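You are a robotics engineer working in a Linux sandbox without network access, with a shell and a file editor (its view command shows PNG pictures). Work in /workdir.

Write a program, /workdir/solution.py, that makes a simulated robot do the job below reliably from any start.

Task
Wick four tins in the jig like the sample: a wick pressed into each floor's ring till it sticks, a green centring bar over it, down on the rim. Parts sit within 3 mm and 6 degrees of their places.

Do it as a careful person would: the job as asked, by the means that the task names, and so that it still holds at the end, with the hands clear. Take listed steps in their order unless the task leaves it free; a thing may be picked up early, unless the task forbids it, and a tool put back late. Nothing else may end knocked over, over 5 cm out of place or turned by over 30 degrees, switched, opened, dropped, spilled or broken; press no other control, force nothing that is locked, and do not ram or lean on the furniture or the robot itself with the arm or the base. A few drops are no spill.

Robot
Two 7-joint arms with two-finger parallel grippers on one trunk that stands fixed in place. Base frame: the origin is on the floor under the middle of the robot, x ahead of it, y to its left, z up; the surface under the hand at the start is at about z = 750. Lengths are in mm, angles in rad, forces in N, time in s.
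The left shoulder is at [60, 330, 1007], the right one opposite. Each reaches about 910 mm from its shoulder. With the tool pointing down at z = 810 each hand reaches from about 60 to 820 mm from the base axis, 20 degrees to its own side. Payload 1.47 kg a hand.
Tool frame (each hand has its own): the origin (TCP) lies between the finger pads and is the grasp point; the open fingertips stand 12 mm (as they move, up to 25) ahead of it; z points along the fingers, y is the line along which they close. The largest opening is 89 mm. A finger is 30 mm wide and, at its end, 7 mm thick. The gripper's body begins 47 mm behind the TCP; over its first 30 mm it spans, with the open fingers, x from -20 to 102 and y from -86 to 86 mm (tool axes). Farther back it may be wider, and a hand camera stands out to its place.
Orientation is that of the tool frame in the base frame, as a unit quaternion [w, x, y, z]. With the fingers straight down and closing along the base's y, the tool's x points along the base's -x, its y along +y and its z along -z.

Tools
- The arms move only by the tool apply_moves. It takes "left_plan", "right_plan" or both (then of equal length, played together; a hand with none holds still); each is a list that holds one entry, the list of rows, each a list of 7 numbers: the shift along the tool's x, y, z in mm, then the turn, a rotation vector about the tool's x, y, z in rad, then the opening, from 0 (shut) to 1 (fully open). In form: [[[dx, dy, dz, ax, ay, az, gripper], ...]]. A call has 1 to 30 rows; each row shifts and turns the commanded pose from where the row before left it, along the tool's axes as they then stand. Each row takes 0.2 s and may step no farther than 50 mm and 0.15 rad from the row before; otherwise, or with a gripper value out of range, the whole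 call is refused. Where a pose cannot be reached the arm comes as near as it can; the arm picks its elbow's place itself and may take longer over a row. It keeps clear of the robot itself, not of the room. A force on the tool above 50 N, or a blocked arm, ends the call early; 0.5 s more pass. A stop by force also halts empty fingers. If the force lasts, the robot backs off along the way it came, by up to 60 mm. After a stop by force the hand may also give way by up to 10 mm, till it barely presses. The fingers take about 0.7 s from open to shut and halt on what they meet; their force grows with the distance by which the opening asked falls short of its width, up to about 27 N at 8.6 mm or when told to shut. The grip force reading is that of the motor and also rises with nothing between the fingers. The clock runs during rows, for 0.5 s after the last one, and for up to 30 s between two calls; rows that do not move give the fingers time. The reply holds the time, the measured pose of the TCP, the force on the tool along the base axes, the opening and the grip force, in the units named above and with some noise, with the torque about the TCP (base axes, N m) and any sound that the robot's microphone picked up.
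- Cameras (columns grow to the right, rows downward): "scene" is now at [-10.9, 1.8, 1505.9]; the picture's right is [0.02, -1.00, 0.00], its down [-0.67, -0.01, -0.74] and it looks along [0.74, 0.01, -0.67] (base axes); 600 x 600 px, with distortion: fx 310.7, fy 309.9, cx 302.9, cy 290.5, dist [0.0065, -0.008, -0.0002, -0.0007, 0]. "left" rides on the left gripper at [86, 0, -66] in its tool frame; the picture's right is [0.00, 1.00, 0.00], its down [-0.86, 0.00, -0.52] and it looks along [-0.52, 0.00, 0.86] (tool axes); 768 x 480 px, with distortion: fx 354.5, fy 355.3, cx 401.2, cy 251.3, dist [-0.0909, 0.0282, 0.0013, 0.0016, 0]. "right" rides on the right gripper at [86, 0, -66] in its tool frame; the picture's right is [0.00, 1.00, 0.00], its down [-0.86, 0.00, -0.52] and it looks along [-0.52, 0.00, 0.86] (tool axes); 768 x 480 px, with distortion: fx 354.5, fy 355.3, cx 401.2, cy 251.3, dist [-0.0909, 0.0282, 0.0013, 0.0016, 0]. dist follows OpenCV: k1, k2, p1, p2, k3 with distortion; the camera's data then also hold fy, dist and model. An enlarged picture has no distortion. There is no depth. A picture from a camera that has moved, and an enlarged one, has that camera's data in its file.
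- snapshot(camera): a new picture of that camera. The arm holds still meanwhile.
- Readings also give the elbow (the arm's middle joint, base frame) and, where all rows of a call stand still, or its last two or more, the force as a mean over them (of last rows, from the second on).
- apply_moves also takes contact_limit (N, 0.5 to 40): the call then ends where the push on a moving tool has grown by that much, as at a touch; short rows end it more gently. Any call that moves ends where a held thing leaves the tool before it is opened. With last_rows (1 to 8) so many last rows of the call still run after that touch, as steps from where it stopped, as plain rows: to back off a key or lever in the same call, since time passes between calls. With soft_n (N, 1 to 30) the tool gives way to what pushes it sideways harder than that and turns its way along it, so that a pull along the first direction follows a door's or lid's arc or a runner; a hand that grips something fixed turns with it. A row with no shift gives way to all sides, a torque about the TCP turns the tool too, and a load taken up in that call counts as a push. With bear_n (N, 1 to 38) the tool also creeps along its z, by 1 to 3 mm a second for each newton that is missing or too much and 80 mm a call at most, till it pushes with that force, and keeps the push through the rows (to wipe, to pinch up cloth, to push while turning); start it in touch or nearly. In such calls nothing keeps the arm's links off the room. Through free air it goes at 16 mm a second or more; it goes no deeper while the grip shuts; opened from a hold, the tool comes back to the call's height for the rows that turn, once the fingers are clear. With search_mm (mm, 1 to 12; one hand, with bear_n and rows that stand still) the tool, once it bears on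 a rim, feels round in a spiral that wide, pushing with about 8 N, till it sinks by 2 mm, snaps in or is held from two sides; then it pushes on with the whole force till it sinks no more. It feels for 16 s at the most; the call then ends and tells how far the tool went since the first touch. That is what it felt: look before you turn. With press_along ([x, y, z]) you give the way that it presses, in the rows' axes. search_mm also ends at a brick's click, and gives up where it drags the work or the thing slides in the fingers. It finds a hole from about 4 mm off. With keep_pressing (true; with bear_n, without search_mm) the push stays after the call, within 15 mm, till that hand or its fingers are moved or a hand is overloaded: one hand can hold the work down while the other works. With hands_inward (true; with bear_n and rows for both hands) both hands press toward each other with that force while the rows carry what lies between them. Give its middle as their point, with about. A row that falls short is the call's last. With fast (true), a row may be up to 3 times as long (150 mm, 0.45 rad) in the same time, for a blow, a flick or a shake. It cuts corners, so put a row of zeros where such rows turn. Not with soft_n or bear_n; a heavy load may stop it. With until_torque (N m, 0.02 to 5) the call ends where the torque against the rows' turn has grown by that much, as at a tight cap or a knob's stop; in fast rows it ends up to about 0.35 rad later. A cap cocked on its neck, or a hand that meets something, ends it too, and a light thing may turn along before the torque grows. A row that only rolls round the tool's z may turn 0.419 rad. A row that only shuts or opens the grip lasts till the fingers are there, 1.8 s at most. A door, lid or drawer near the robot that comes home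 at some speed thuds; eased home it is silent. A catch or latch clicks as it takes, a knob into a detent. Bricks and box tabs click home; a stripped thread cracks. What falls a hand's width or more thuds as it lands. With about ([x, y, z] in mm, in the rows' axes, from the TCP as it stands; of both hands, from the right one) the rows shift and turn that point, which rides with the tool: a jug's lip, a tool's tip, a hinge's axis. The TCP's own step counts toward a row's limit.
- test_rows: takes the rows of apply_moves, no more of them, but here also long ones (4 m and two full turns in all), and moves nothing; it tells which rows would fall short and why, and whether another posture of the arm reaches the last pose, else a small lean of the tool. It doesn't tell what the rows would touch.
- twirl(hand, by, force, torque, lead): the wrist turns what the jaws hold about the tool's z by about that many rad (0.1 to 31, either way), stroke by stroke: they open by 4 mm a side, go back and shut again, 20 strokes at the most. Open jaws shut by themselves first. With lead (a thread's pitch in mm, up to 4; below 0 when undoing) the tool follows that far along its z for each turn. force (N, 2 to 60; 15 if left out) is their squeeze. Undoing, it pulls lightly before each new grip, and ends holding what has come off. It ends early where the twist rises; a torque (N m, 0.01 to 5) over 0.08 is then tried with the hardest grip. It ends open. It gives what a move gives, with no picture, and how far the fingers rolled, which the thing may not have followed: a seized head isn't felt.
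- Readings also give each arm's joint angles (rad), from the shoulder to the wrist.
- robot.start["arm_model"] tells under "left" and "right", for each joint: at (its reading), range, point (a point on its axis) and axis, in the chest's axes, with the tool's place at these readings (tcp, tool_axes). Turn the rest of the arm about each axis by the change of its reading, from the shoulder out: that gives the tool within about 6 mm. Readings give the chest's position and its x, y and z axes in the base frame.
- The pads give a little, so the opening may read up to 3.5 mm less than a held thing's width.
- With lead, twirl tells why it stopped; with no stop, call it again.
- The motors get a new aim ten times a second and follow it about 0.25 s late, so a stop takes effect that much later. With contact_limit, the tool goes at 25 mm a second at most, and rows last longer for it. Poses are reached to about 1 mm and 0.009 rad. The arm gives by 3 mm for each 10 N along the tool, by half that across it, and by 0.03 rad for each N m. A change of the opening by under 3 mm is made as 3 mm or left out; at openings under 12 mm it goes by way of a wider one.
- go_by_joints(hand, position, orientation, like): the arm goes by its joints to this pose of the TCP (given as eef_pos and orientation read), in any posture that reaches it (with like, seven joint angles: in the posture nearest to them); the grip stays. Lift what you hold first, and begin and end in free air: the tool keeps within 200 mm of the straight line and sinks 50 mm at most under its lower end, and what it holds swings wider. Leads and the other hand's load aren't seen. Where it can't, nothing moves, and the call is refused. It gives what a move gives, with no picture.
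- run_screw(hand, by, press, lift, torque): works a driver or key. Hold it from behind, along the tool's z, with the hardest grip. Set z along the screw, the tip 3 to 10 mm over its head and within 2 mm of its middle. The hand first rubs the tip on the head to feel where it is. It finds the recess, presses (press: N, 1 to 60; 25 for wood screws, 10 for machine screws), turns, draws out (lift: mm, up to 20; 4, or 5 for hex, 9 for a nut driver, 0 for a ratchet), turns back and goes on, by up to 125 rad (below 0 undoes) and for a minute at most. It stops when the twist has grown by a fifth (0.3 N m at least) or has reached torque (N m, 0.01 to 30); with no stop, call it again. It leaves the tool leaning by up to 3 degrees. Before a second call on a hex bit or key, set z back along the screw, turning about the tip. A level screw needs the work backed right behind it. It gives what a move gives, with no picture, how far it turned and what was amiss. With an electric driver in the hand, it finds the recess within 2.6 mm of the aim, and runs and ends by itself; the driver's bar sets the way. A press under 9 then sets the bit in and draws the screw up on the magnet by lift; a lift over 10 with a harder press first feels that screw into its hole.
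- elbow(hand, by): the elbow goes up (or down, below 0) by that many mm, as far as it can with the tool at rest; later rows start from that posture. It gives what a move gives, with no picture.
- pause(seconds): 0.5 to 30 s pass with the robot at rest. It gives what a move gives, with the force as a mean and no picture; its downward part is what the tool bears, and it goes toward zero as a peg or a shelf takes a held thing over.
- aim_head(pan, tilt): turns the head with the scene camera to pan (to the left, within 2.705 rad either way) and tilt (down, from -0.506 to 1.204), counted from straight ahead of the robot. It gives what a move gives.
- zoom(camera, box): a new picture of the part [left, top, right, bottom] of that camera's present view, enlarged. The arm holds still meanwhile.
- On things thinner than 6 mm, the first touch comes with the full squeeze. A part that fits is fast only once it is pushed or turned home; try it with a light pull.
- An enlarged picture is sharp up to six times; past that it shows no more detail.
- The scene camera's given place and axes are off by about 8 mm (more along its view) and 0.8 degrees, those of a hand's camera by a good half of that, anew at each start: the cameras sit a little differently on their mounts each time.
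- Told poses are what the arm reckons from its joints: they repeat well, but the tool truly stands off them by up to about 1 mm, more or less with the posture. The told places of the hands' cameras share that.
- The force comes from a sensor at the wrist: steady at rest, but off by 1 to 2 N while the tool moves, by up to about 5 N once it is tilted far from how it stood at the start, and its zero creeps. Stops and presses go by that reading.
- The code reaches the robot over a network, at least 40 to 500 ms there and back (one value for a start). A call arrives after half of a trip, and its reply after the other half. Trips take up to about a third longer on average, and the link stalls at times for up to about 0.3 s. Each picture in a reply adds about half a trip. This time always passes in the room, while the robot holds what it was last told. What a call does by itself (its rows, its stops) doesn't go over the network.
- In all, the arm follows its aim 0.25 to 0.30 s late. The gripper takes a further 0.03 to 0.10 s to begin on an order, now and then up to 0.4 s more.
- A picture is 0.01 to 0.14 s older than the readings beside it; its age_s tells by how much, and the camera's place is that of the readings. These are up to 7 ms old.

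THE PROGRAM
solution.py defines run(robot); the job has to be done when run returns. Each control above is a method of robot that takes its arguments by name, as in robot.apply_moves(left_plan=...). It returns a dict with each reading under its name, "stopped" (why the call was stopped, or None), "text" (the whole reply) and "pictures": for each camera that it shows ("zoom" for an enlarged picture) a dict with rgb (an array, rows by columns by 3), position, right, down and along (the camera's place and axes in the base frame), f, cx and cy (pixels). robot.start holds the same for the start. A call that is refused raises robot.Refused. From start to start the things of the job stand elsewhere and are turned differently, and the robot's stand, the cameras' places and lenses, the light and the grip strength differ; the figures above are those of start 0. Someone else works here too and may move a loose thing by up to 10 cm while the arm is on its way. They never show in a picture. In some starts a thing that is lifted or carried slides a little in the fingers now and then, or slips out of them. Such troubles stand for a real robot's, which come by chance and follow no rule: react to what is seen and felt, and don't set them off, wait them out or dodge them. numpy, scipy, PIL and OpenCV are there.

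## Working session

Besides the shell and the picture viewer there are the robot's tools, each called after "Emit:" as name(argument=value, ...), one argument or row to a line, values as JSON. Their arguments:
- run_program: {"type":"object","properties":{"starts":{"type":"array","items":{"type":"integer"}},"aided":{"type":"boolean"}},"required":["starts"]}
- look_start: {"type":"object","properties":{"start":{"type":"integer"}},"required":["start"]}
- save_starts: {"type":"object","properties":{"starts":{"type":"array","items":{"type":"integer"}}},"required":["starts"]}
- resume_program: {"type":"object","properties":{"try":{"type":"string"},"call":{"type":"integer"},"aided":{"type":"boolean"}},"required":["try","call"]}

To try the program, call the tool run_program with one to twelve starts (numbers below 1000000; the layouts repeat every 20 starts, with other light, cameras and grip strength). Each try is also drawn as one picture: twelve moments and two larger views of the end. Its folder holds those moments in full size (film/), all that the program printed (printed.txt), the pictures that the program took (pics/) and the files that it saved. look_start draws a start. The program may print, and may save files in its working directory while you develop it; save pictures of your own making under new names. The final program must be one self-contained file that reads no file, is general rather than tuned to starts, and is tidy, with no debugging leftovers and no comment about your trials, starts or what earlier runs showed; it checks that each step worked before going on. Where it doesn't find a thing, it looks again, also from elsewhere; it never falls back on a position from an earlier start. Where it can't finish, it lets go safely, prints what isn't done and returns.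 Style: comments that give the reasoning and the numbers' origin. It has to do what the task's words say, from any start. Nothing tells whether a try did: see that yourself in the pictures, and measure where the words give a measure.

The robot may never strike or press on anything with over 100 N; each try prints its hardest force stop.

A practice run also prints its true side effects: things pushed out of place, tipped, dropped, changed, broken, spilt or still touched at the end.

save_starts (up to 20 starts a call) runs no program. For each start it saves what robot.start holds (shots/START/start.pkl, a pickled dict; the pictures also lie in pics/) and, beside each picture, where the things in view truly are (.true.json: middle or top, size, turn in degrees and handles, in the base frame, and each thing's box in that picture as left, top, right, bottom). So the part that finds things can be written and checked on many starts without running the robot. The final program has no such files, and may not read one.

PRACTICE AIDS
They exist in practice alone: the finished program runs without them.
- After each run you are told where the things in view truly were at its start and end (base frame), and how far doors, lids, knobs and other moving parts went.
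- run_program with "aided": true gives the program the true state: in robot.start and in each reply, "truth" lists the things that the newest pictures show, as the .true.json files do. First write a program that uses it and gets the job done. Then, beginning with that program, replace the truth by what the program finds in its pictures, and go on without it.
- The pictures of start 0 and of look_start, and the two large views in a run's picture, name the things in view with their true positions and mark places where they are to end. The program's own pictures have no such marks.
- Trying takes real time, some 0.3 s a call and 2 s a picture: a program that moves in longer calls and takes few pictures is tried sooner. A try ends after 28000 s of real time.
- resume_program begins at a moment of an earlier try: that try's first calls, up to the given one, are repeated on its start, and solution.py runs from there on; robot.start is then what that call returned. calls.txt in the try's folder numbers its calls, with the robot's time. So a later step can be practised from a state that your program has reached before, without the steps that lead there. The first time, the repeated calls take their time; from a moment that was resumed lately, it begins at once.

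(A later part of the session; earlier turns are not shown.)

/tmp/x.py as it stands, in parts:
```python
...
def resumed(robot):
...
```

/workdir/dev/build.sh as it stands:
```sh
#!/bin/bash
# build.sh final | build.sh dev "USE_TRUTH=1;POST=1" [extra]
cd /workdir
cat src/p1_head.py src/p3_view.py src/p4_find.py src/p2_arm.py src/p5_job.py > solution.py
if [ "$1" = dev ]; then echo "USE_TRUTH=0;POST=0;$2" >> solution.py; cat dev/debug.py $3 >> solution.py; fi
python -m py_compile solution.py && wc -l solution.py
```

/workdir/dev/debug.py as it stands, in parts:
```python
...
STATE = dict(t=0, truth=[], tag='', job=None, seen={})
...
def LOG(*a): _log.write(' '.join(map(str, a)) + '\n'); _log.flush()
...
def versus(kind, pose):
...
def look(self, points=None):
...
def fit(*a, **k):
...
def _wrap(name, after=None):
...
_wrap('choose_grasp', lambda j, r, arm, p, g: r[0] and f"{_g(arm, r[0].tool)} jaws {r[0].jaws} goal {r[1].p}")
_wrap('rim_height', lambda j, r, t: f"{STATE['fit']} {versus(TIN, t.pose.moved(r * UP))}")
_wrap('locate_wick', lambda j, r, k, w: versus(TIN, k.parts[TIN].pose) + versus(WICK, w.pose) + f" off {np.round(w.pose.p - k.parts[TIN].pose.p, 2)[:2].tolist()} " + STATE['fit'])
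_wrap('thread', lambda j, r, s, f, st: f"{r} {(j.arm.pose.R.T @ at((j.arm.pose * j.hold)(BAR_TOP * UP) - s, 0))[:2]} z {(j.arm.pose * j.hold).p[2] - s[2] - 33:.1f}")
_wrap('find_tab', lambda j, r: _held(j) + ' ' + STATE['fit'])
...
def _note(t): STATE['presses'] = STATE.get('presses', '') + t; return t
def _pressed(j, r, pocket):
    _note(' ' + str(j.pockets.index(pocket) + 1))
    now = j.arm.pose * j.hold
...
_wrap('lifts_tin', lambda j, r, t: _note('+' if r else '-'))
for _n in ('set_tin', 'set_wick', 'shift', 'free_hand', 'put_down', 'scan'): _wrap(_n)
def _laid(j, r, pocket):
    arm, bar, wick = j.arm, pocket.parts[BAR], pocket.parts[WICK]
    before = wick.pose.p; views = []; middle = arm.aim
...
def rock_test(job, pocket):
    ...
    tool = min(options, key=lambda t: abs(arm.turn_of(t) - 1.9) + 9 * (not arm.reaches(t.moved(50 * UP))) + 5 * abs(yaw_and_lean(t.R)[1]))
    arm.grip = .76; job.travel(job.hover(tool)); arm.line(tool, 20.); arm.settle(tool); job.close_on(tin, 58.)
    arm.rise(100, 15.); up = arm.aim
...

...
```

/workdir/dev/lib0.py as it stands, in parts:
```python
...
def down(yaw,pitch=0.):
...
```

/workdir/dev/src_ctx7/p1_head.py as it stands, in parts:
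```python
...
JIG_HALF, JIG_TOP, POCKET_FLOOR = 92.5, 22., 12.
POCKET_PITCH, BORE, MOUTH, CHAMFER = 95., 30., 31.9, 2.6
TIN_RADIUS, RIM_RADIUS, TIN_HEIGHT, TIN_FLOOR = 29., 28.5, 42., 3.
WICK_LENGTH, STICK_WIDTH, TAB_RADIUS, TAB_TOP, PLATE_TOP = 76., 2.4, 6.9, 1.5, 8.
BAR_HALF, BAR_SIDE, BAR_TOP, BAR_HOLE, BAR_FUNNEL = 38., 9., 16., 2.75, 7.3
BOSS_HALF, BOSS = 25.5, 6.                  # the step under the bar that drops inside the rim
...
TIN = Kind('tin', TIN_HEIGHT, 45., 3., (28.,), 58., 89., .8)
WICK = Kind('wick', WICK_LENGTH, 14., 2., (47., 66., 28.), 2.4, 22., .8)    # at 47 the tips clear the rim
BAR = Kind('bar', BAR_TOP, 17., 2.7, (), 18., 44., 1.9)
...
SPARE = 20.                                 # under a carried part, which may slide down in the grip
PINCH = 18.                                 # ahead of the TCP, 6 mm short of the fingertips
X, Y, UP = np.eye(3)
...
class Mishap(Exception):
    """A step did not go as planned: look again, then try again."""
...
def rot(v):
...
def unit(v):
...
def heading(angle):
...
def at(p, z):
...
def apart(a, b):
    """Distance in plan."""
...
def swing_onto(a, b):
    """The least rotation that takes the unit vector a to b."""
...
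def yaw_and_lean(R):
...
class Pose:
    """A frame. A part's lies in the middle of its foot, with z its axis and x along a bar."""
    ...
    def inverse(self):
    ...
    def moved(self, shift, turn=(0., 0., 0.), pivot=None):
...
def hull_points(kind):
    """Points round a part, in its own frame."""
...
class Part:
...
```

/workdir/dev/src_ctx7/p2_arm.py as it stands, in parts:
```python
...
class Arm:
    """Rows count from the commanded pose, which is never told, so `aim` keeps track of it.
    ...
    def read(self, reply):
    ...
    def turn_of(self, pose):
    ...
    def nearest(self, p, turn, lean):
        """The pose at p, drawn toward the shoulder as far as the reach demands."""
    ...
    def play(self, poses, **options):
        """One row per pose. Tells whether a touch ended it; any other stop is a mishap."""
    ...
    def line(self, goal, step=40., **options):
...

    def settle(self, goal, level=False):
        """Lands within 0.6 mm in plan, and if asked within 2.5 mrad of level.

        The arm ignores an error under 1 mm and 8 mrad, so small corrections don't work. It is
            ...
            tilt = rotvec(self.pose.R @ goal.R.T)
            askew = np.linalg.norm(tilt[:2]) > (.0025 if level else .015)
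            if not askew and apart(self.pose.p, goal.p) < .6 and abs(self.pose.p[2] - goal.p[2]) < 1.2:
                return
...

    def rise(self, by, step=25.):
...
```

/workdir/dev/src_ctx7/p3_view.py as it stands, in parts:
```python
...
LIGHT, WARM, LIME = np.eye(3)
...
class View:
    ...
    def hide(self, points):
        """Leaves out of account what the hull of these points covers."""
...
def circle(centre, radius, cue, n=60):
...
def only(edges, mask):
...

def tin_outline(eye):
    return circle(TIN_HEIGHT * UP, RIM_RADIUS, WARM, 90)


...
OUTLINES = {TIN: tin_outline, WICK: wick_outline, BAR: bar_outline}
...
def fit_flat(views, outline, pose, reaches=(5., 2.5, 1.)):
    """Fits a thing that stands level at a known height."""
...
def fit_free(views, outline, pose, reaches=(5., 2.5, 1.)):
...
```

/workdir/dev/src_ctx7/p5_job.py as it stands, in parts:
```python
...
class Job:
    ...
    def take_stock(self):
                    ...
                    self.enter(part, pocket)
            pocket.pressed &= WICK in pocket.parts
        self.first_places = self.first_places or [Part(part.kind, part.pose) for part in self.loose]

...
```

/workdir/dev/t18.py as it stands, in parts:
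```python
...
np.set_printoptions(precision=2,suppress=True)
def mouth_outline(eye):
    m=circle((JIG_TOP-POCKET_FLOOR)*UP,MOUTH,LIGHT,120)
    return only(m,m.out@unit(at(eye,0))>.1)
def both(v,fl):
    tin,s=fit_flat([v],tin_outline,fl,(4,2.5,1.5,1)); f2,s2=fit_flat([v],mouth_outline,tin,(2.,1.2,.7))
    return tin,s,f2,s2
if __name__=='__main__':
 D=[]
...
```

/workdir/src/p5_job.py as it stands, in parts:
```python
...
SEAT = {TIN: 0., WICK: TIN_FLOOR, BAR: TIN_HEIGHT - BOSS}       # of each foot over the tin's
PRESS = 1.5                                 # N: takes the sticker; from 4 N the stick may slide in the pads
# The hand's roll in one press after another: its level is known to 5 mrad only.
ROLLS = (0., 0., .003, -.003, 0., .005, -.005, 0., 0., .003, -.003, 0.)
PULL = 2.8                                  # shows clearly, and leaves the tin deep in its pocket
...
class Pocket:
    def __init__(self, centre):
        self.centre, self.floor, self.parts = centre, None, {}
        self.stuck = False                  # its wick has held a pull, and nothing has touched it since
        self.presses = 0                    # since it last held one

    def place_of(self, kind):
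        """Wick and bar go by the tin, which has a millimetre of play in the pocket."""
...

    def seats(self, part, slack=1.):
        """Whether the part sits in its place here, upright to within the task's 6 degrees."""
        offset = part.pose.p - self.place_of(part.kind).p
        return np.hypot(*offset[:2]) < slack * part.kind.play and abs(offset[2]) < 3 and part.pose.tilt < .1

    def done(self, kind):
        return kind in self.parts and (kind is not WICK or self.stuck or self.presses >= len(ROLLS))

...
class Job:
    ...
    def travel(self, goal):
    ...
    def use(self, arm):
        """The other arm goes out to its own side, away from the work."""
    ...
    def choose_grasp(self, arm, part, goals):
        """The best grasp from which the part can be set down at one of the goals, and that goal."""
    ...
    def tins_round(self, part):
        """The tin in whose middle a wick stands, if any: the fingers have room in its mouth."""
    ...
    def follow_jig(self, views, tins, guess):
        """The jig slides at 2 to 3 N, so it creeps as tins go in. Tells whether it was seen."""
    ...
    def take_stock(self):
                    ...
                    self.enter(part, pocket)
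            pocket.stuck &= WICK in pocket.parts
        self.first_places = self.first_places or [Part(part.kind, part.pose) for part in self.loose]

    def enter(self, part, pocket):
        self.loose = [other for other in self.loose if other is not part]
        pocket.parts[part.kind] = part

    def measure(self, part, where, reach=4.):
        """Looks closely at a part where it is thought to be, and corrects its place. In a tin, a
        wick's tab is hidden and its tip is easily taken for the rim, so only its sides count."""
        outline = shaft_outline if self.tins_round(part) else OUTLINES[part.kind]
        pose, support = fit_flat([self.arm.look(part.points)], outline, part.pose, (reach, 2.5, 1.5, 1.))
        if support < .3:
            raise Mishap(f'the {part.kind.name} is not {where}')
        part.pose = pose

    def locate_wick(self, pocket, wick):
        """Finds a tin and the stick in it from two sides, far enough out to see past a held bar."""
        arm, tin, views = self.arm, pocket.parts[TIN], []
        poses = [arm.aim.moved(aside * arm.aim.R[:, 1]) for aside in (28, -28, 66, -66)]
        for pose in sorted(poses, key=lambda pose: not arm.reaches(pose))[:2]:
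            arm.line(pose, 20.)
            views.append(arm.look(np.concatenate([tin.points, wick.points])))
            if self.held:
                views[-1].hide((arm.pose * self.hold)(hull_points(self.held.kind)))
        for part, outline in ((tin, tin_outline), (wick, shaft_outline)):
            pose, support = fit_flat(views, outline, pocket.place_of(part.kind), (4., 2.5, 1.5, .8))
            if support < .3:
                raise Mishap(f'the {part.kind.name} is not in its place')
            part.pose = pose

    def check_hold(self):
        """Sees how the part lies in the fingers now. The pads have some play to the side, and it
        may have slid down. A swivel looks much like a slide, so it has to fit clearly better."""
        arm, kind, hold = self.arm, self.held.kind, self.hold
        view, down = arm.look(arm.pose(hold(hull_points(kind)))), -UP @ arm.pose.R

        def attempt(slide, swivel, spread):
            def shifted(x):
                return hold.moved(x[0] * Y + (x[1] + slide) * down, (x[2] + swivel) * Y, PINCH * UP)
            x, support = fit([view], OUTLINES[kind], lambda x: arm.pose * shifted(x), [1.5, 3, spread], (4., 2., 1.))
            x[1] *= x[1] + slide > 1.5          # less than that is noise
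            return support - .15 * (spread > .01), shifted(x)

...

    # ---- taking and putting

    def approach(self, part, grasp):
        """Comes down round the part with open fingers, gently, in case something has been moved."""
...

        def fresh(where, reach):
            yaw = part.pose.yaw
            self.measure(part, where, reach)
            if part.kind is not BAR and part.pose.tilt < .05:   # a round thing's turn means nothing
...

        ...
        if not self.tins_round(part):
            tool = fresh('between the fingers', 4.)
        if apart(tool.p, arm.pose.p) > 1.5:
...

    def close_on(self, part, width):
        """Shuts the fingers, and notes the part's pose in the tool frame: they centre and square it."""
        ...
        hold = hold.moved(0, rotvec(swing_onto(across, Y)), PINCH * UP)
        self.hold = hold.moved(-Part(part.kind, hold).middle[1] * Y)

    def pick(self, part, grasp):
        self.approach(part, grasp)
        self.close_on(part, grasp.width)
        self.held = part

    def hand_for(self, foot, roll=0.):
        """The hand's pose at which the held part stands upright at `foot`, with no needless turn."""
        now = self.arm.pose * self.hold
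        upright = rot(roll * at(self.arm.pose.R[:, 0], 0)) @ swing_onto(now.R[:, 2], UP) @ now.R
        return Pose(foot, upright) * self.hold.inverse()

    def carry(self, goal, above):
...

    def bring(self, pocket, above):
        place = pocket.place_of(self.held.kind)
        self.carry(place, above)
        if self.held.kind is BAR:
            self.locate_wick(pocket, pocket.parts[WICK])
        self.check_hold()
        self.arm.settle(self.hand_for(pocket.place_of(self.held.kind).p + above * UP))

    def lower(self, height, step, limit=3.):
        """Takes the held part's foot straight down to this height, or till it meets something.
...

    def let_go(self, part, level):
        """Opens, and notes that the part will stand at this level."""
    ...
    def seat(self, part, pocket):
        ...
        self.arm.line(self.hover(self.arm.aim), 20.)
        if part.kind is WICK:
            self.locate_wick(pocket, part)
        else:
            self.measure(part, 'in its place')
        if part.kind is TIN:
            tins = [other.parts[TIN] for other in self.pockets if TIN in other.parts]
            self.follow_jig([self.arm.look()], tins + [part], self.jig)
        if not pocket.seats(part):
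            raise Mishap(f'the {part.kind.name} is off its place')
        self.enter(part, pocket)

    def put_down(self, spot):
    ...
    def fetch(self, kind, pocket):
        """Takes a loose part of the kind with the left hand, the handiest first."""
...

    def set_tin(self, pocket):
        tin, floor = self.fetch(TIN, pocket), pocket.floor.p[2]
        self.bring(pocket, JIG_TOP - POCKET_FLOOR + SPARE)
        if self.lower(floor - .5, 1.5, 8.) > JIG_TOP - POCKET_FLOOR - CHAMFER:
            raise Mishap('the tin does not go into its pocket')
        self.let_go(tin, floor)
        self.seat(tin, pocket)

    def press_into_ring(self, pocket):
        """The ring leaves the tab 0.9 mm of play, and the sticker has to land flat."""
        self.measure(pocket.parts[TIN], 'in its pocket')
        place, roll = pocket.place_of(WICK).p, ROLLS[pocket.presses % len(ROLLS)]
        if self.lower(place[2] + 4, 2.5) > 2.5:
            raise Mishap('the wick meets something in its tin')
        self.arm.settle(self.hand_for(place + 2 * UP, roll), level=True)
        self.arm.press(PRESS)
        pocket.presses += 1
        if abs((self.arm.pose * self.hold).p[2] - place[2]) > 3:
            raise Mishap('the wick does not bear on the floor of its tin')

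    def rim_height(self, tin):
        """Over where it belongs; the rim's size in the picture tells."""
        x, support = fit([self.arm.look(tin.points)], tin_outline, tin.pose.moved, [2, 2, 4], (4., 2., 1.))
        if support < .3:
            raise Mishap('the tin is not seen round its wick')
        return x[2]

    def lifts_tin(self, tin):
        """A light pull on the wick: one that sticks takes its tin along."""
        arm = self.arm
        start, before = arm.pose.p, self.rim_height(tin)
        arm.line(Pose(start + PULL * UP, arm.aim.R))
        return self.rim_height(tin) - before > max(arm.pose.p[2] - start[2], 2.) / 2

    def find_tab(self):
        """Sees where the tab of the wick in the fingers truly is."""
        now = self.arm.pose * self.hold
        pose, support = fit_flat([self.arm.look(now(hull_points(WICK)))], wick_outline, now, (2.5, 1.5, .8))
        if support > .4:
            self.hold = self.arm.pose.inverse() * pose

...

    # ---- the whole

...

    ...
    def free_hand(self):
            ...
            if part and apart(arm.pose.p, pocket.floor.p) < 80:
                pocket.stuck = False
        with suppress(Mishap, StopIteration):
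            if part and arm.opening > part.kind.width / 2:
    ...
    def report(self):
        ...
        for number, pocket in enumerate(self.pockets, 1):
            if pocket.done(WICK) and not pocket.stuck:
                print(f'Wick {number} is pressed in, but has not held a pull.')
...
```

View /workdir/pics/a.png

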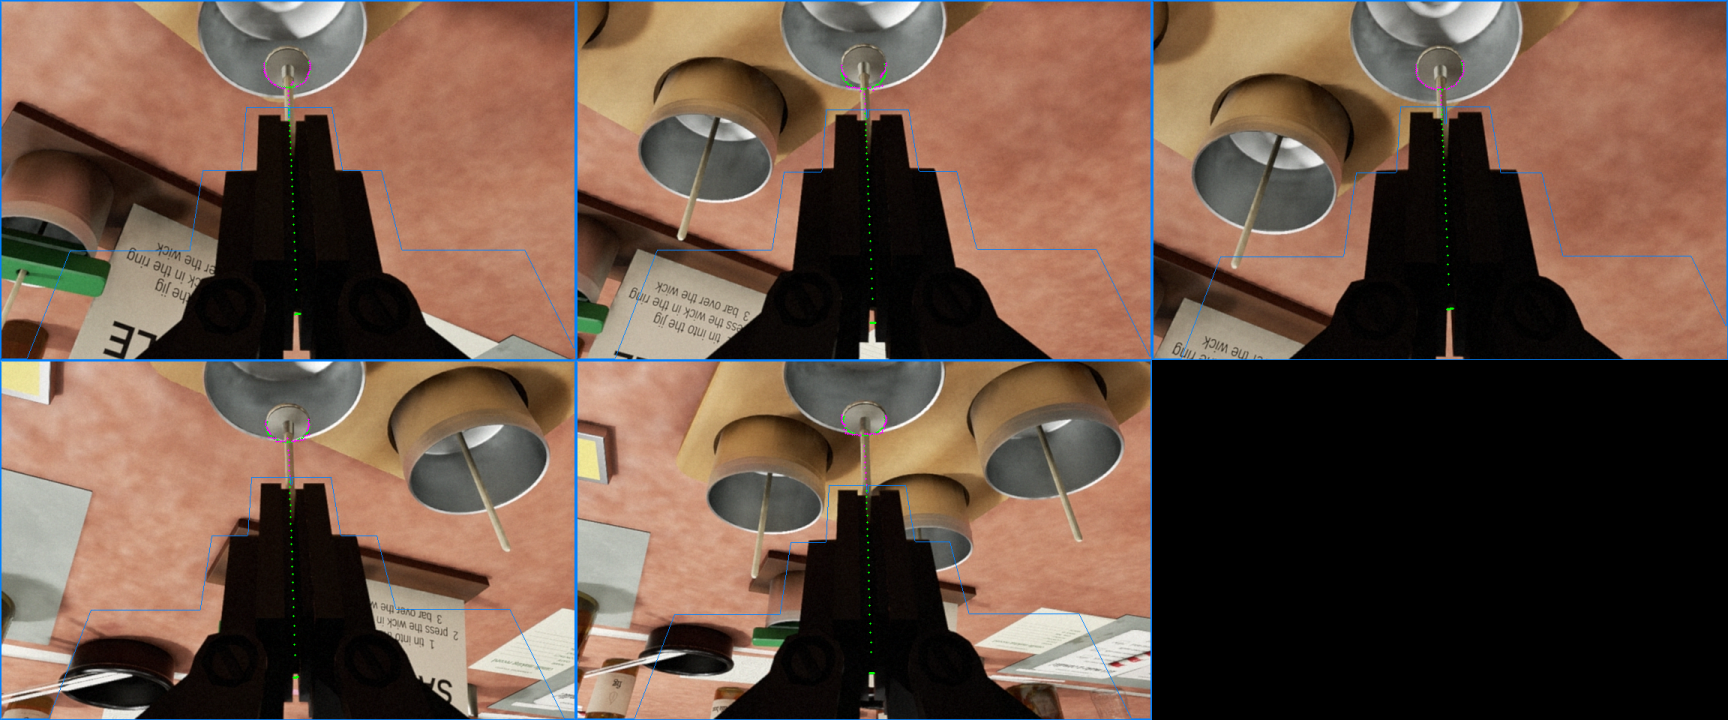

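```bash
cd /workdir; grep -A9 "^take_stock" runs/048_start3/log.txt | grep -v "^    #" | sed -n '11,42p' | cut -c1-260 | sed -E 's/ +/ /g; s/tilt 0.0 //g; s/ truetilt 0//g' | grep -v -E "^(choose|measure|scan)"; cat src/p4_find.py | sed -n '95,228p'
```

```text
--
take_stock (34.1s): 
 loose [wick [490.4 212. 764.5] err [-0.6 0. -0.5] truetilt 3] 0.64
 [bar [ 491.4 -151.6 749.5] err [ 0.4 1.4 -0.5]] 0.71
 [bar [490.6 211.4 800.7] tilt 5.7 err [-0.7 1.1 -1.3] truetilt 6] 0.61
 seated [tin [582.2 231.7 761.5] err [-1.8 1.7 -0.5]] 0.83 [wick [581.7 231.7 764.5] err [-1.3 1.7 -0.5]] 0.67
 [tin [489.3 216.3 761.5] err [-1.7 1.3 -0.5]] 0.70
 [tin [599.2 138.6 761.5] err [-0.8 1.6 -0.5]] 0.58 [wick [598.8 138.1 764.5] err [-1.2 2.1 -0.5]] 0.53 [bar [598.9 138.7 797.5] err [-1.1 1.7 -0.5]] 0.65
 [tin [505.8 122. 761.5] err [-1.2 2. -0.5]] 0.67 [wick [506.8 121.7 764.5] err [-0.2 0.7 -0.5]] 0.74 [bar [507.4 121.5 797.5] err [-0.6 1.5 -0.5]] 0.74
--
take_stock (13.5s): 
 loose [bar [476.8 335.1 749.5] err [-2.2 1.1 -0.5]] 0.94
 [bar [ 491.2 -152.1 749.5] err [ 0.2 0.9 -0.5]] 0.82
 seated [tin [581.6 231.7 761.5] err [-2.4 1.7 -0.5]] 0.98 [wick [582. 231.6 764.5] err [-1. 1.6 -0.5]] 0.86
 [tin [488.6 215.9 761.5] err [-1.4 1.9 -0.5]] 0.96 [wick [488.3 215.3 764.5] err [-1.7 1.3 -0.5]] 0.81
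 [tin [598.5 138.8 761.5] err [-1.5 1.8 -0.5]] 0.74 [wick [598.9 137.8 764.5] err [-1.1 1.8 -0.5]] 0.64 [bar [598.6 138.4 797.5] err [-1.4 1.4 -0.5]] 0.79
 [tin [505.7 122.1 761.5] err [-1.3 2.1 -0.5]] 0.76 [wick [505.5 122.3 764.5] err [-1.5 1.3 -0.5]] 0.69 [bar [506.6 121.9 797.5] err [-1.4 1.9 -0.5]] 0.86
--
take_stock (13.1s): 
 loose [bar [477.3 335.4 749.5] err [-1.7 1.4 -0.5]] 0.94
 [bar [ 491.5 -151.4 749.5] err [ 0.5 1.6 -0.5]] 0.79
 seated [tin [582.6 232.6 761.5] err [-2.4 1.6 -0.5]] 0.99 [wick [582.9 232.1 764.5] err [-2.1 2.1 -0.5]] 0.87
 [tin [487.7 216.4 763.1] tilt 0.6 err [-2.3 1.2 1.1]] 0.90 [wick [487.4 216.5 766.1] tilt 0.6 err [-1.7 1.1 1.1]] 0.72
 [tin [598.8 139.1 761.5] err [-1.2 2.1 -0.5]] 0.71 [wick [598.6 138.6 764.5] err [-1.4 2.6 -0.5]] 0.80 [bar [598.8 139.2 797.5] err [-1.2 2.2 -0.5]] 0.78
 [tin [505.8 122.2 761.5] err [-1.2 2.2 -0.5]] 0.74 [wick [506.4 122.3 764.5] err [-0.6 1.3 -0.5]] 0.83 [bar [507.1 122.1 797.5] err [-0.9 2.1 -0.5]] 0.86
--
take_stock (12.8s): 
 loose [bar [579.5 373.7 749.5] err [-2.5 1.7 -0.5]] 0.87
 [bar [ 491.4 -151.5 749.5] err [ 0.4 1.5 -0.5]] 0.75
def stick_evidence(views, middles, axes, spots):
    """How much it looks like a stick at the spots along each of some lines, from 0 to 1."""
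    points = middles[:, None] + spots[:, None] * axes[:, None]
    total, count = 0, 0
    for view in views:
        uv = view.project(points).astype(np.float32)
        run = (uv[:, -1] - uv[:, 0]) @ [1, 1j]
        lines, clear = view.read(view.lines, uv), view.read(view.clear, uv) > 0
        clear[clear] = ~view.behind_wall(points[clear])
        along = (lines @ [1, 1j] * np.exp(-2j * np.angle(run))[:, None]).real
        weight = clear * np.clip(np.abs(run) / np.ptp(spots) * 3, 0, 1)[:, None]    # end-on, it is a dot
        total, count = total + weight * np.clip(along / .12 - .15, 0, 1), count + weight
    return total / (count + .5)


def spot_sticks(views, table):
    """Wicks that lie anyhow. A thin cream line in one picture is swept through the heights at
    which its ends could be, till it falls on such a line in the other pictures too."""
    heights = table + np.array(list(product(np.arange(1, 100, 3.), repeat=2))).T[..., None]
    found = []
    for view in views:
        strong = (np.linalg.norm(view.lines, axis=2) > .1).astype(np.uint8) * view.clear
        segments = cv2.HoughLinesP(strong, 1, np.pi / 180, 40, minLineLength=30, maxLineGap=3)
        for ends in [] if segments is None else segments.reshape(-1, 2, 2):
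            rays = view.rays(ends)[:, None]
            a, b = view.origin + rays * (heights - view.origin[2]) / rays[..., 2:]
            fits = np.linalg.norm(b - a, axis=1) < WICK_LENGTH + 5
            if fits.any():
                middles, axes = (a + b)[fits] / 2, unit(b - a)[fits]
                score = stick_evidence(views, middles, axes, np.linspace(-24, 24, 7)).mean(1)
                found += [(score.max(), middles[score.argmax()], axes[score.argmax()])]
    spots, poses = np.arange(-100., 101), []
    template = np.r_[np.ones(46), np.full(20, 2.), np.full(10, -3.)] / 86       # foot + 10 to past the tip
    for _, middle, axis in (line for line in found if line[0] > .25):
        for axis in (axis, -axis):
            score = np.correlate(stick_evidence(views, middle[None], axis[None], spots)[0], template)
            poses.append((score.max(), Pose(middle + (spots[score.argmax()] - 10) * axis, swing_onto(UP, axis))))
    return poses


# Per kind: its search, and the heights over the table at which it stands off the jig and on it.
SEARCHES = {TIN: (spot_tins, [0], [POCKET_FLOOR, JIG_TOP]),
            WICK: (spot_tabs, [0, PLATE_TOP], [POCKET_FLOOR, POCKET_FLOOR + TIN_FLOOR, JIG_TOP]),
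            BAR: (spot_bars, [0, PLATE_TOP], [JIG_TOP, 35, POCKET_FLOOR + TIN_HEIGHT - BOSS])}


class Stock:
    """Finds the parts in pictures from above: the four of each kind that fit the pictures best."""

    def __init__(self, views, jig):
        self.views, self.jig, self.table = views, jig, jig.p[2] - JIG_TOP
        self.plan, self.parts = Plan(views, jig.p[:2] + AREA[0], jig.p[:2] + AREA[1]), []
        for view in views:
            view.rims = []
        for kind in (TIN, WICK, BAR):
            self.parts += [part for part in self.find(kind)[:4] if part.score > LEAST]
            for view in views:
                view.rims = [tin.pose(TIN_HEIGHT * UP) for tin in self.of(TIN)]

    def of(self, kind):
        return [part for part in self.parts if part.kind is kind]

    def complete(self):
        """Whether all twelve stand upright and were seen well, from two places at least."""
        return sum(part.score > SURE and part.pose.tilt < .05 and len(self.seeing(part)) > 1
                   for part in self.parts) == 12

    def on_jig(self, p, margin=0.):
        return np.abs(self.jig.inverse()(p)[:2]).max() < JIG_HALF + margin

    def plausible(self, part):
        """In the work area, not the sample, and neither in the table nor in mid-air."""
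        offset, height = (part.middle - self.jig.p)[:2], part.points[:, 2].min() - self.table
        return (np.all(offset > AREA[0]) and np.all(offset < AREA[1])
                and np.any(np.abs(offset - SAMPLE_PLACE[:2]) > SAMPLE_HALF)
                and -5 < height < (65 if self.on_jig(part.middle, 30) else 20))

    def seeing(self, part):
        return [view for view in self.views if view.sample(part.middle[None, None])[1].all()]

    def best(self, parts, count, spacing):
        """The best ones, leaving out those that mostly stand in line with a better one."""
        kept = []
        for part in sorted(filter(self.plausible, parts), key=lambda part: -part.score):
            sights = [unit(part.middle - view.origin) for view in self.seeing(part)]
            if sights and len(kept) < count and all(
                    np.median(np.linalg.norm(np.cross(sights, other.middle - part.middle), axis=1)) > spacing
                    for other in kept):
                kept.append(part)
        return kept

    def fitted(self, guess, fitter, reaches):
        kind, views = guess.kind, self.seeing(guess)
        if not views:
            return Part(kind, guess.pose, 0.)
        potted = kind is WICK and any(apart(tin.pose.p, guess.pose.p) < TIN_RADIUS for tin in self.parts)
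        pose, score = fitter(views, stick_outline if potted and fitter is fit_flat else OUTLINES[kind], guess.pose, reaches)
        if kind is WICK:
            evidence = stick_evidence(views, pose.p[None], pose.R[None, :, 2], np.arange(52 if potted else 30, 87., 2))[0]
            score = np.sqrt(score * max(evidence[:-6].mean() - evidence[-4:].mean(), 0))
        on_plate = abs(pose.p[2] - self.table - PLATE_TOP) < 1          # near ties go to what is usual
        score -= .08 * (pose.tilt > .01) + .05 * (fitter is fit_free) + .05 * on_plate * (-1 if kind is WICK else 1)
        if kind is not BAR:                     # round parts get their y level, to be pinched along it
            pose = Pose(pose.p, rot(bearing(pose.R[:, 2]) * UP) @ rot(pose.tilt * Y))
        return Part(kind, pose, score)

    def find(self, kind):
        search, off, on = SEARCHES[kind]
        guesses = [Part(kind, pose, score) for level in off + on for score, pose in search(self.plan, self.table + level)
                   if self.on_jig(pose.p) == (level in on)]
        guesses = sorted(filter(self.plausible, guesses), key=lambda guess: -guess.score)[:14]
        if kind is WICK:
            guesses += [Part(WICK, tin.pose.moved(TIN_FLOOR * UP)) for tin in self.parts]
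        if kind is BAR:
            guesses = [rolled(guess, k * np.pi / 2) for guess in guesses for k in range(4)]
        found = self.best([self.fitted(guess, fit_flat, (5., 3., 2.)) for guess in guesses], 6, kind.spacing)
        if sum(part.score > .85 for part in found) < 4:
            found += [self.fitted(guess, fit_free, (8., 5., 3., 2.)) for guess in self.slanted(kind, found)]
        return self.best(found, 7, kind.spacing)

    def slanted(self, kind, found):
        """Guesses for parts that rest on nothing level."""
        if kind is WICK:
            sticks = [Part(WICK, pose, score) for score, pose in spot_sticks(self.views, self.table)]
            return [guess for way in (1, -1)    # either end may be the foot
                    for guess in self.best([s for s in sticks if way * s.pose.R[:, 2] @ [1, 1, 3] > 0], 14, 5)]
        return [Part(kind, part.pose.moved(0, pitch * np.cross(UP, part.pose.R[:, 0]), part.middle)) for part in found
                for pitch in ((0, .5, -.5) if kind is BAR else [0])]


def rolled(bar, angle):
    """The bar turned about its length, resting at the same level."""
    turned = Part(BAR, bar.pose.moved(0, angle * bar.pose.R[:, 0], bar.middle))
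    return Part(BAR, turned.pose.moved((bar.points[:, 2].min() - turned.points[:, 2].min()) * UP))
```

```bash
cd /workdir; mkdir -p dev/src_ctx8; cp src/* dev/src_ctx8/; cat > /tmp/ed.py <<'E'
import re
def sub(path, old, new):
    s = open(path).read(); assert s.count(old) == 1, (path, old, s.count(old)); open(path, 'w').write(s.replace(old, new))
def between(path, start, end, new):
    s = open(path).read(); assert s.count(start) == 1, (start, s.count(start)); i = s.index(start); j = s.index(end, i + 1); open(path, 'w').write(s[:i] + new + s[j:])
J, A, V, H, F, D = 'src/p5_job.py', 'src/p2_arm.py', 'src/p3_view.py', 'src/p1_head.py', 'src/p4_find.py', 'dev/debug.py'
E
cat > /tmp/e1.py <<'E'
exec(open('/tmp/ed.py').read())
sub(V, '''def tin_outline(eye):''', '''def mouth_outline(eye):
    """A pocket with a tin in it, from the middle of its floor: the near side shows as a dark arc."""
    mouth = circle((JIG_TOP - POCKET_FLOOR) * UP, MOUTH, LIGHT, 120)
    return only(mouth, mouth.out @ unit(at(eye, 0)) > .1)


def tin_outline(eye):''')
sub(A, '''    def settle(self, goal, level=False):
        """Lands within 0.6 mm in plan, and if asked within 2.5 mrad of level.
''', '''    def settle(self, goal, near=.6, level=.015):
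        """Lands this near to the goal in plan, and this near to level.
''')
sub(A, '> (.0025 if level else .015)', '> level')
sub(A, 'goal.p) < .6 and', 'goal.p) < near and')
between(J, "# The hand's roll in one", "Grasp = ", '''PULL, PULLS = 2.8, 6                        # shows clearly, yet leaves the tin deep in its pocket; tries
HOLE_PLAY = 1.4                             # of a stick in a bar's hole

''')
between(J, "        self.stuck = False ", "    def place_of", '''        self.pressed = False                # its wick is pressed in, and nothing has touched it since
        self.tested = False                 # and it has held a pull
        self.stick = np.zeros(3)            # where the stick stands, from the tin's axis

''')
sub(J, '''upright to within the task's 6 degrees."""''', '''upright to within 4 degrees."""''')
sub(J, 'and part.pose.tilt < .1\n', 'and part.pose.tilt < .07\n')
sub(J, '(kind is not WICK or self.stuck or self.presses >= len(ROLLS))', '(kind is not WICK or self.pressed)')
sub(J, 'pocket.stuck &= WICK', 'pocket.pressed &= WICK')
between(J, "    def enter(self", "    # ---- taking and putting", '''    def enter(self, part, pocket):
        """In its place, a part's height is known better than a picture tells it."""
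        part.pose = Pose(at(part.pose.p, pocket.place_of(part.kind).p[2]), rot(part.pose.yaw * UP))
        self.loose = [other for other in self.loose if other is not part]
        pocket.parts[part.kind] = part

    def look_at(self, part, pinched=False):
        """An enlarged picture of a part. Of a wick between the fingers, only the foot shows."""
        points = part.points
        if pinched and part.kind is WICK:
            points = points[hull_points(WICK)[:, 2] < 25]
        view = self.arm.look(points)
        view.rims = [tin.pose(TIN_HEIGHT * UP) for tin in self.tins_round(part)]
        if self.held and self.held.kind is not part.kind:
            view.hide((self.arm.pose * self.hold)(hull_points(self.held.kind)))
        return view

    def measure(self, part, where, reach=4., pinched=False):
        """Looks closely at a part where it is thought to be, and corrects its place. In a tin, a
        wick's tab is hidden and its tip is easily taken for the rim, so only its sides count."""
        outline = shaft_outline if self.tins_round(part) else OUTLINES[part.kind]
        view = self.look_at(part, pinched)
        pose, support = fit_flat([view], outline, part.pose, (reach, 2.5, 1.5, 1.))
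        if support < .3:
            raise Mishap(f'the {part.kind.name} is not {where}')
        part.pose = pose
        return view

    def off_centre(self, tin):
        """How far a tin on a pocket's floor stands from its middle; zero if that cannot be seen."""
        view = self.measure(tin, 'in its pocket')
        view.rims = [tin.pose(TIN_HEIGHT * UP)]
        middle, support = fit_flat([view], mouth_outline, tin.pose, (2., 1.2, .7))
        return (tin.pose.p - middle.p) * (support > .6)

    def sight(self, tin):
        """Where a tin's foot is, height and all: the rim's size in the picture tells."""
        x, support = fit([self.look_at(tin)], tin_outline, tin.pose.moved, [2, 2, 4], (4., 2., 1., .7))
        if support < .3:
            raise Mishap('the tin is not seen in its pocket')
        return tin.pose.p + x

    def survey(self, pocket, *parts):
        """Finds what stands in a tin. A picture tells only how far to the side of the rim's middle
        the stick is, so two are taken from sides well apart, and each is set by the rim in it."""
        arm, tin, views = self.arm, pocket.parts[TIN], []
        wick = pocket.parts.get(WICK, parts[0])
        for turn in sorted((.8, 2.1), key=lambda turn: abs(turn - arm.turn_of(arm.aim))):
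            self.travel(arm.nearest(at(tin.pose.p, self.table + 145), turn, 0))
            views.append(arm.look(np.concatenate([part.points for part in (tin, wick, *parts)])))
            seen, support = fit_flat(views[-1:], tin_outline, tin.pose, (4., 2.5, 1.5, .8))
            if support < .3:
                raise Mishap('the tin is not in its pocket')
            tin.pose = seen if len(views) == 1 else tin.pose
            views[-1].origin += tin.pose.p - seen.p
        for part in {wick, *parts}:
            if part is wick:
                part.pose, support = fit_flat(views, shaft_outline, pocket.place_of(WICK), (4., 2.5, 1.5, .8))
            else:
                part.pose, support = fit_free(views, bar_outline, part.pose, (4., 2.5, 1.5, .8))
            if support < .3:
                raise Mishap(f'the {part.kind.name} is not in its place')
        pocket.stick = at(wick.pose.p - tin.pose.p, 0)

    def check_hold(self):
        """Sees how the part lies in the fingers now. The pads have some play to the side, and it
        may have slid down. A swivel looks much like a slide, so it has to fit clearly better."""
        kind, now, pinch = self.held.kind, self.arm.pose * self.hold, self.arm.pose(PINCH * UP)
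        view, across = self.look_at(Part(kind, now), pinched=True), self.arm.pose.R[:, 1]
        directions = np.array([np.cross(across, UP), across, -UP])
        spread = [.4 if kind is WICK else 2, 1.5, 2]    # a tab is too small to tell its distance

        def attempt(slide, swivel):
            def place(x):
                return now.moved(x[:3] @ directions - slide * UP, swivel * (1 + x[3]) * across, pinch)
            x, support = fit([view], OUTLINES[kind], place, spread + [.4], (2.5, 1.5, 1., .7))
            return support - .15 * bool(swivel), place(x)

        options = [attempt(0, 0)]
        if options[0][0] < .75:
            options += [attempt(slide, swivel) for slide in range(0, 22, 3) for swivel in (0, .1, -.1)]
        support, now = max(options, key=lambda option: option[0])
        if support < .3:
            raise Mishap(f'the {kind.name} is not seen in the fingers')
        self.hold = self.arm.pose.inverse() * now

''')
sub(J, "        def fresh(where, reach):\n            yaw = part.pose.yaw\n            self.measure(part, where, reach)", "        def fresh(*how):\n            yaw = part.pose.yaw\n            self.measure(part, *how)")
sub(J, "fresh('between the fingers', 4.)", "fresh('between the fingers', 4., True)")
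sub(J, "        self.hold = hold.moved(-Part(part.kind, hold).middle[1] * Y)\n", "        self.held, self.hold = part, hold.moved(-Part(part.kind, hold).middle[1] * Y)\n")
sub(J, "        self.close_on(part, grasp.width)\n        self.held = part\n", "        self.close_on(part, grasp.width)\n")
sub(J, "def hand_for(self, foot, roll=0.):", "def hand_for(self, foot):")
sub(J, "        upright = rot(roll * at(self.arm.pose.R[:, 0], 0)) @ swing_onto(now.R[:, 2], UP) @ now.R\n        return Pose(foot, upright) *", "        return Pose(foot, swing_onto(now.R[:, 2], UP) @ now.R) *")
between(J, "    def bring(self", "    def lower(", '''    def bring(self, pocket, above):
        place = pocket.place_of(self.held.kind)
        self.carry(place, above)
        self.check_hold()
        self.arm.settle(self.hand_for(place.p + above * UP))

''')
between(J, "        if part.kind is WICK:\n            self.locate_wick", "        if not pocket.seats(part):", '''        if part.kind is TIN:
            self.measure(part, 'in its place')
            tins = [other.parts[TIN] for other in self.pockets if TIN in other.parts]
            self.follow_jig([self.arm.look()], tins + [part], self.jig)
        else:
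            self.survey(pocket, part)
''')
between(J, "    def set_tin(self", "    # ---- the whole", '''    def set_tin(self, pocket):
        """A tin has 1 mm of play. In the middle of it, it gives way to a nudge on its wick."""
        tin, floor = self.fetch(TIN, pocket), pocket.floor.p[2]
        self.bring(pocket, JIG_TOP - POCKET_FLOOR + SPARE)
        for tries_left in reversed(range(5)):
            if self.lower(floor - .5, 1.5, 8.) > JIG_TOP - POCKET_FLOOR - CHAMFER:
                raise Mishap('the tin does not go into its pocket')
            tin.pose = Pose(at((self.arm.pose * self.hold).p, floor))
            off = self.off_centre(tin)
            if np.linalg.norm(off) < .4 or not tries_left:
                break
            self.arm.line(self.arm.aim.moved(3.5 * UP - .8 * off))
        self.let_go(tin, floor)
        self.seat(tin, pocket)

    def press_into_ring(self, pocket):
        """The ring leaves the tab 0.9 mm of play. The fingers open while they still press, since
        easing off with the stick in them tends to peel the sticker."""
        wick, level = self.held, pocket.place_of(WICK).p[2]
        if self.lower(level + 4.5, 2.5) > 2.5:
            raise Mishap('the wick meets something in its tin')
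        self.measure(pocket.parts[TIN], 'in its pocket')
        self.arm.settle(self.hand_for(pocket.place_of(WICK).p + 2 * UP), .4, .003)
        self.arm.press(PRESS)
        if abs((self.arm.pose * self.hold).p[2] - level) > 3:
            raise Mishap('the wick does not bear on the floor of its tin')
        self.let_go(wick, level)

    def lifts_tin(self, tin):
        """A light pull on the wick: one that sticks takes its tin along. Rubbing on the pocket's
        wall would peel it, so the pull goes toward the pocket's middle."""
        arm = self.arm
        start, off, before = arm.pose.p, self.off_centre(tin), self.sight(tin)
        arm.line(Pose(start + PULL * UP - off, arm.aim.R))
        return self.sight(tin)[2] - before[2] > max(arm.pose.p[2] - start[2], 2.) / 2

    def find_tab(self):
        """Sees where the tab of the wick in the fingers truly is, if the tin's wall allows."""
        wick = Part(WICK, self.arm.pose * self.hold)
        pose, support = fit_flat([self.look_at(wick, pinched=True)], wick_outline, wick.pose, (2., 1.2, .7))
        if support > .4:
            self.hold = self.arm.pose.inverse() * pose

    def set_wick(self, pocket):
        """The sticker peels off at the least push on the stick. So a wick that holds the pull is
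        let go with its tin hanging free, and is not touched again. The pull itself may peel it,
        so when the tries run out, the last thing done is a press."""
        wick = pocket.parts.get(WICK)
        if wick:
            grasp = self.choose_grasp(self.left, wick, [pocket.place_of(WICK)])[0]
            if not grasp:
                raise Mishap('there is no room for the hand at a wick')
            self.use(self.left)
            self.approach(wick, grasp)
        else:
            wick = self.fetch(WICK, pocket)
            self.bring(pocket, TIN_HEIGHT - TIN_FLOOR + SPARE)
            self.press_into_ring(pocket)
        for _ in range(PULLS):
            self.close_on(wick, WICK.width)
            pocket.tested = self.lifts_tin(pocket.parts[TIN])
            if pocket.tested:
                self.let_go(wick, pocket.place_of(WICK).p[2])
                break
            self.arm.rise(3.5)
            self.find_tab()
            self.press_into_ring(pocket)
        self.seat(wick, pocket)
        pocket.pressed = True

    def thread(self, stick, foot, step):
        """Takes the held bar to this place over or round the stick. Tells whether it met something."""
        touched = self.arm.line(self.hand_for(foot), step, contact_limit=3.)
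        hole = (self.arm.pose * self.hold)(BAR_TOP * UP)
        if hole[2] < stick[2] + WICK_LENGTH + BAR_TOP - BOSS and apart(hole, stick) > HOLE_PLAY + .2:
            raise Mishap('the bar has brushed its wick')
        return touched

    def set_bar(self, pocket):
        """The hole must not touch the stick. With the stick's tip just inside the wide funnel
        under it, the bar is lined up; then it comes down in short moves, each steering the next."""
        bar, tin, tip = self.fetch(BAR, pocket), pocket.parts[TIN], TIN_FLOOR + WICK_LENGTH - SEAT[BAR]
        self.bring(pocket, tip + SPARE)
        self.lower(pocket.place_of(BAR).p[2] + tip + 5, 3.)
        middle = self.sight(tin)
        stick, seat = middle + pocket.stick + TIN_FLOOR * UP, middle[2] + SEAT[BAR]
        self.arm.settle(self.hand_for(at(stick, seat + tip - 2)), .4)
        for above in (tip - 10, tip - 22, BOSS + 3):
            if self.thread(stick, at(stick, seat + above), 3.):
                raise Mishap('the bar does not go over its wick')
        # The boss has 1 mm of play along the bar, so it has to go toward the tin's middle. The
        # opening pads take the bar some 0.6 mm to their side, which is met halfway.
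        along, lead = (self.arm.pose * self.hold).R[:, 0], .3 * self.arm.aim.R[:, 1]
        off = -pocket.stick @ along
        for shift in np.clip([off / 2, off, off + .6, off - .6, off], -.9, .9):
            self.thread(stick, at(stick + shift * along + lead, seat - 1), 1.2)
            if (self.arm.pose * self.hold).p[2] < seat + 3:
                break
            self.thread(stick, at(stick, seat + BOSS + 4), 3.)
        else:
            raise Mishap('the bar does not go down on the rim')
        self.let_go(bar, seat)
        self.seat(bar, pocket)

''')
sub(J, "pocket.stuck = False\n        with", "pocket.pressed = False\n        with")
sub(J, "not pocket.stuck:", "not pocket.tested:")
# dev layer
between(D, "_wrap('rim_height'", "_wrap('thread'", '''_wrap('sight', lambda j, r, t: f"{STATE['fit']}")
_wrap('off_centre', lambda j, r, t: f"{_f(j, r)} {STATE['fit'][-8:]}")
def _f(j, v, R=None): return np.round(((j.arm.aim.R if R is None else R).T @ at(v, 0))[:2], 1).tolist()
def _surveyed(j, r, k, part):
    s = f"stick {np.round(k.stick[:2], 2).tolist()} {STATE['fit'][-8:]}"
    if part.kind is BAR:
        w, t, R = k.parts[WICK], k.parts[TIN], STATE['R']
        s = f"FINAL hole-stick {_f(j, part.pose(16 * UP) - w.pose.p, R)} aimed {STATE['hole']} hole-tin {_f(j, part.pose.p - t.pose.p, R)} dz {part.pose.p[2] - t.pose.p[2] - 36:.1f} tilt {part.pose.tilt * 1e3:.0f} stick {_f(j, k.stick, R)} was {_f(j, STATE['stick'], R)} lean {yaw_and_lean(R)[1]:.1f}"
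    return s
_wrap('survey', _surveyed)
def _threaded(j, r, s, f, st):
    STATE['R'] = j.arm.pose.R; STATE['hole'] = _f(j, (j.arm.pose * j.hold)(BAR_TOP * UP) - s); STATE['stick'] = min(j.pockets, key=lambda k: apart(k.floor.p, s)).stick
    return f"{r} {STATE['hole']} z {(j.arm.pose * j.hold).p[2] - s[2] - 33:.1f}"
_wrap('thread', _threaded)
#''')
between(D, "def _pressed(", "for _n in", '''_press = Arm.press
def press(self, f):
    _press(self, f); j = STATE['job']; now = self.pose * j.hold; pocket = min(j.pockets, key=lambda k: apart(k.floor.p, now.p))
    _note(' ' + str(j.pockets.index(pocket) + 1)); LOG(f"press F {self.force} over {self.pose.R.T @ (now.p - pocket.place_of(WICK).p)} " + versus(WICK, now))
Arm.press = press
_wrap('lifts_tin', lambda j, r, t: _note('+' if r else '-'))
''')
between(D, "def _laid(", "_cp = ", "")
sub(D, "'set_tin', 'set_wick',", "'set_tin', 'set_wick', 'set_bar',")
sub(D, "job.close_on(tin, 58.)", "job.close_on(tin, 58.); job.held = None")
E
python /tmp/e1.py && python dev/resume.py 048_start3 208 > /tmp/x.py && cat >> /tmp/x.py <<'E'
def run(robot):
    job, pocket = resumed(robot); arm, tin = job.left, pocket.parts[TIN]; wick = job.held = Part(WICK, arm.pose * job.hold); level = pocket.place_of(WICK).p[2]
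    try:
        job.let_go(wick, level); out = ''
        for k in range(12):
            job.close_on(wick, WICK.width); off = job.off_centre(tin); F = arm.force; ok = job.lifts_tin(tin); out += f" {_f(job, off)}{'+' if ok else '-'}"
            if ok:      # peel it on the wall, in a new direction each time
                arm.line(arm.aim.moved(2.2 * heading(2.4 * k))); arm.line(arm.aim.moved(2.5 * UP)); up = job.sight(tin)[2] - tin.pose.p[2]
                out += '(held)' * bool(up > 2)
                if up > 2: arm.line(arm.aim.moved(-4 * UP - 1.2 * heading(2.4 * k))); job.let_go(wick, level); continue
            else: arm.rise(3.5)
            job.find_tab(); job.press_into_ring(pocket)
    except Exception: print(_tb.format_exc()[-400:])
    print(out)
E
dev/build.sh dev "" /tmp/x.py; sed -n '205,210p' runs/048_start3/calls.txt | cut -c1-160
```

```text
1688 solution.py
205 292.5 s zoom
206 297.8 s apply_moves
207 298.8 s apply_moves
208 301.0 s apply_moves
209 301.1 s zoom
210 301.9 s apply_moves
```

Emit:
resume_program(
  try="048_start3",
  call=208,
  aided=true,
)

```text
start 3: the program ran to its end; ended at 439 s after 200 calls; force stops 0; side effects: none; picture: runs/054_start3/film.png
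truly, at the start (base frame, mm): wicking jig middle [547.0, 176.0, 761.0], turned -171.0 degrees; candle tin middle [445.0, 450.0, 771.0], turned 117.0 degrees; tabbed wick middle [641.0, -16.0, 796.0], turned -101.0 degrees; centring bar middle [491.0, -153.0, 758.0], turned 164.0 degrees; candle tin middle [542.0, 371.0, 771.0], turned 81.0 degrees; tabbed wick middle [634.0, -54.0, 796.0], turned -101.0 degrees; centring bar middle [498.0, 8.0, 758.0], turned -31.0 degrees; candle tin middle [642.0, 371.0, 771.0], turned -83.0 degrees; tabbed wick middle [626.0, -91.0, 796.0], turned -101.0 degrees; centring bar middle [531.0, -80.0, 758.0], turned 127.0 degrees; candle tin middle [472.0, 561.0, 771.0], turned -47.0 degrees; tabbed wick middle [619.0, -128.0, 796.0], turned -101.0 degrees; centring bar middle [448.0, -79.0, 758.0], turned -85.0 degrees; wick plate middle [627.0, -72.0, 754.0], turned -101.0 degrees
truly, at the end (base frame, mm): wicking jig middle [546.0, 175.0, 761.0], turned -171.0 degrees; candle tin middle [491.0, 215.0, 783.0], turned 82.0 degrees; tabbed wick middle [585.0, 231.0, 803.0], turned -121.0 degrees; centring bar middle [491.0, -153.0, 758.0], turned 164.0 degrees; candle tin middle [585.0, 231.0, 783.0], turned 74.0 degrees; tabbed wick middle [633.0, -54.0, 796.0], turned -101.0 degrees; centring bar middle [498.0, 8.0, 758.0], turned -31.0 degrees; candle tin middle [601.0, 137.0, 783.0], turned -39.0 degrees; tabbed wick middle [626.0, -91.0, 796.0], turned -101.0 degrees; centring bar middle [531.0, -80.0, 758.0], turned 127.0 degrees; candle tin middle [507.0, 121.0, 783.0], turned -98.0 degrees; tabbed wick middle [619.0, -128.0, 796.0], turned -101.0 degrees; centring bar middle [448.0, -79.0, 758.0], turned -85.0 degrees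; sample board middle [777.0, 237.0, 793.0], turned -86.0 degrees; wick plate middle [627.0, -72.0, 754.0], turned -101.0 degrees; spray head middle [925.0, 256.0, 801.0], turned -50.0 degrees
 [0.1, 0.8]+ [-1.1, -0.5]+ [-0.2, 0.7]+ [0.1, -0.4]+ [-1.6, 0.5]+ [-0.2, 0.8]+ [-0.5, -1.0]+ [-0.5, 1.3]- [-0.5, 1.0]+ [-1.4, -0.3]+ [0.3, 0.2]+ [-0.2, -0.6]+
```

```bash
cd /workdir; dev/build.sh dev "POST=1"
```

```text
1662 solution.py
```

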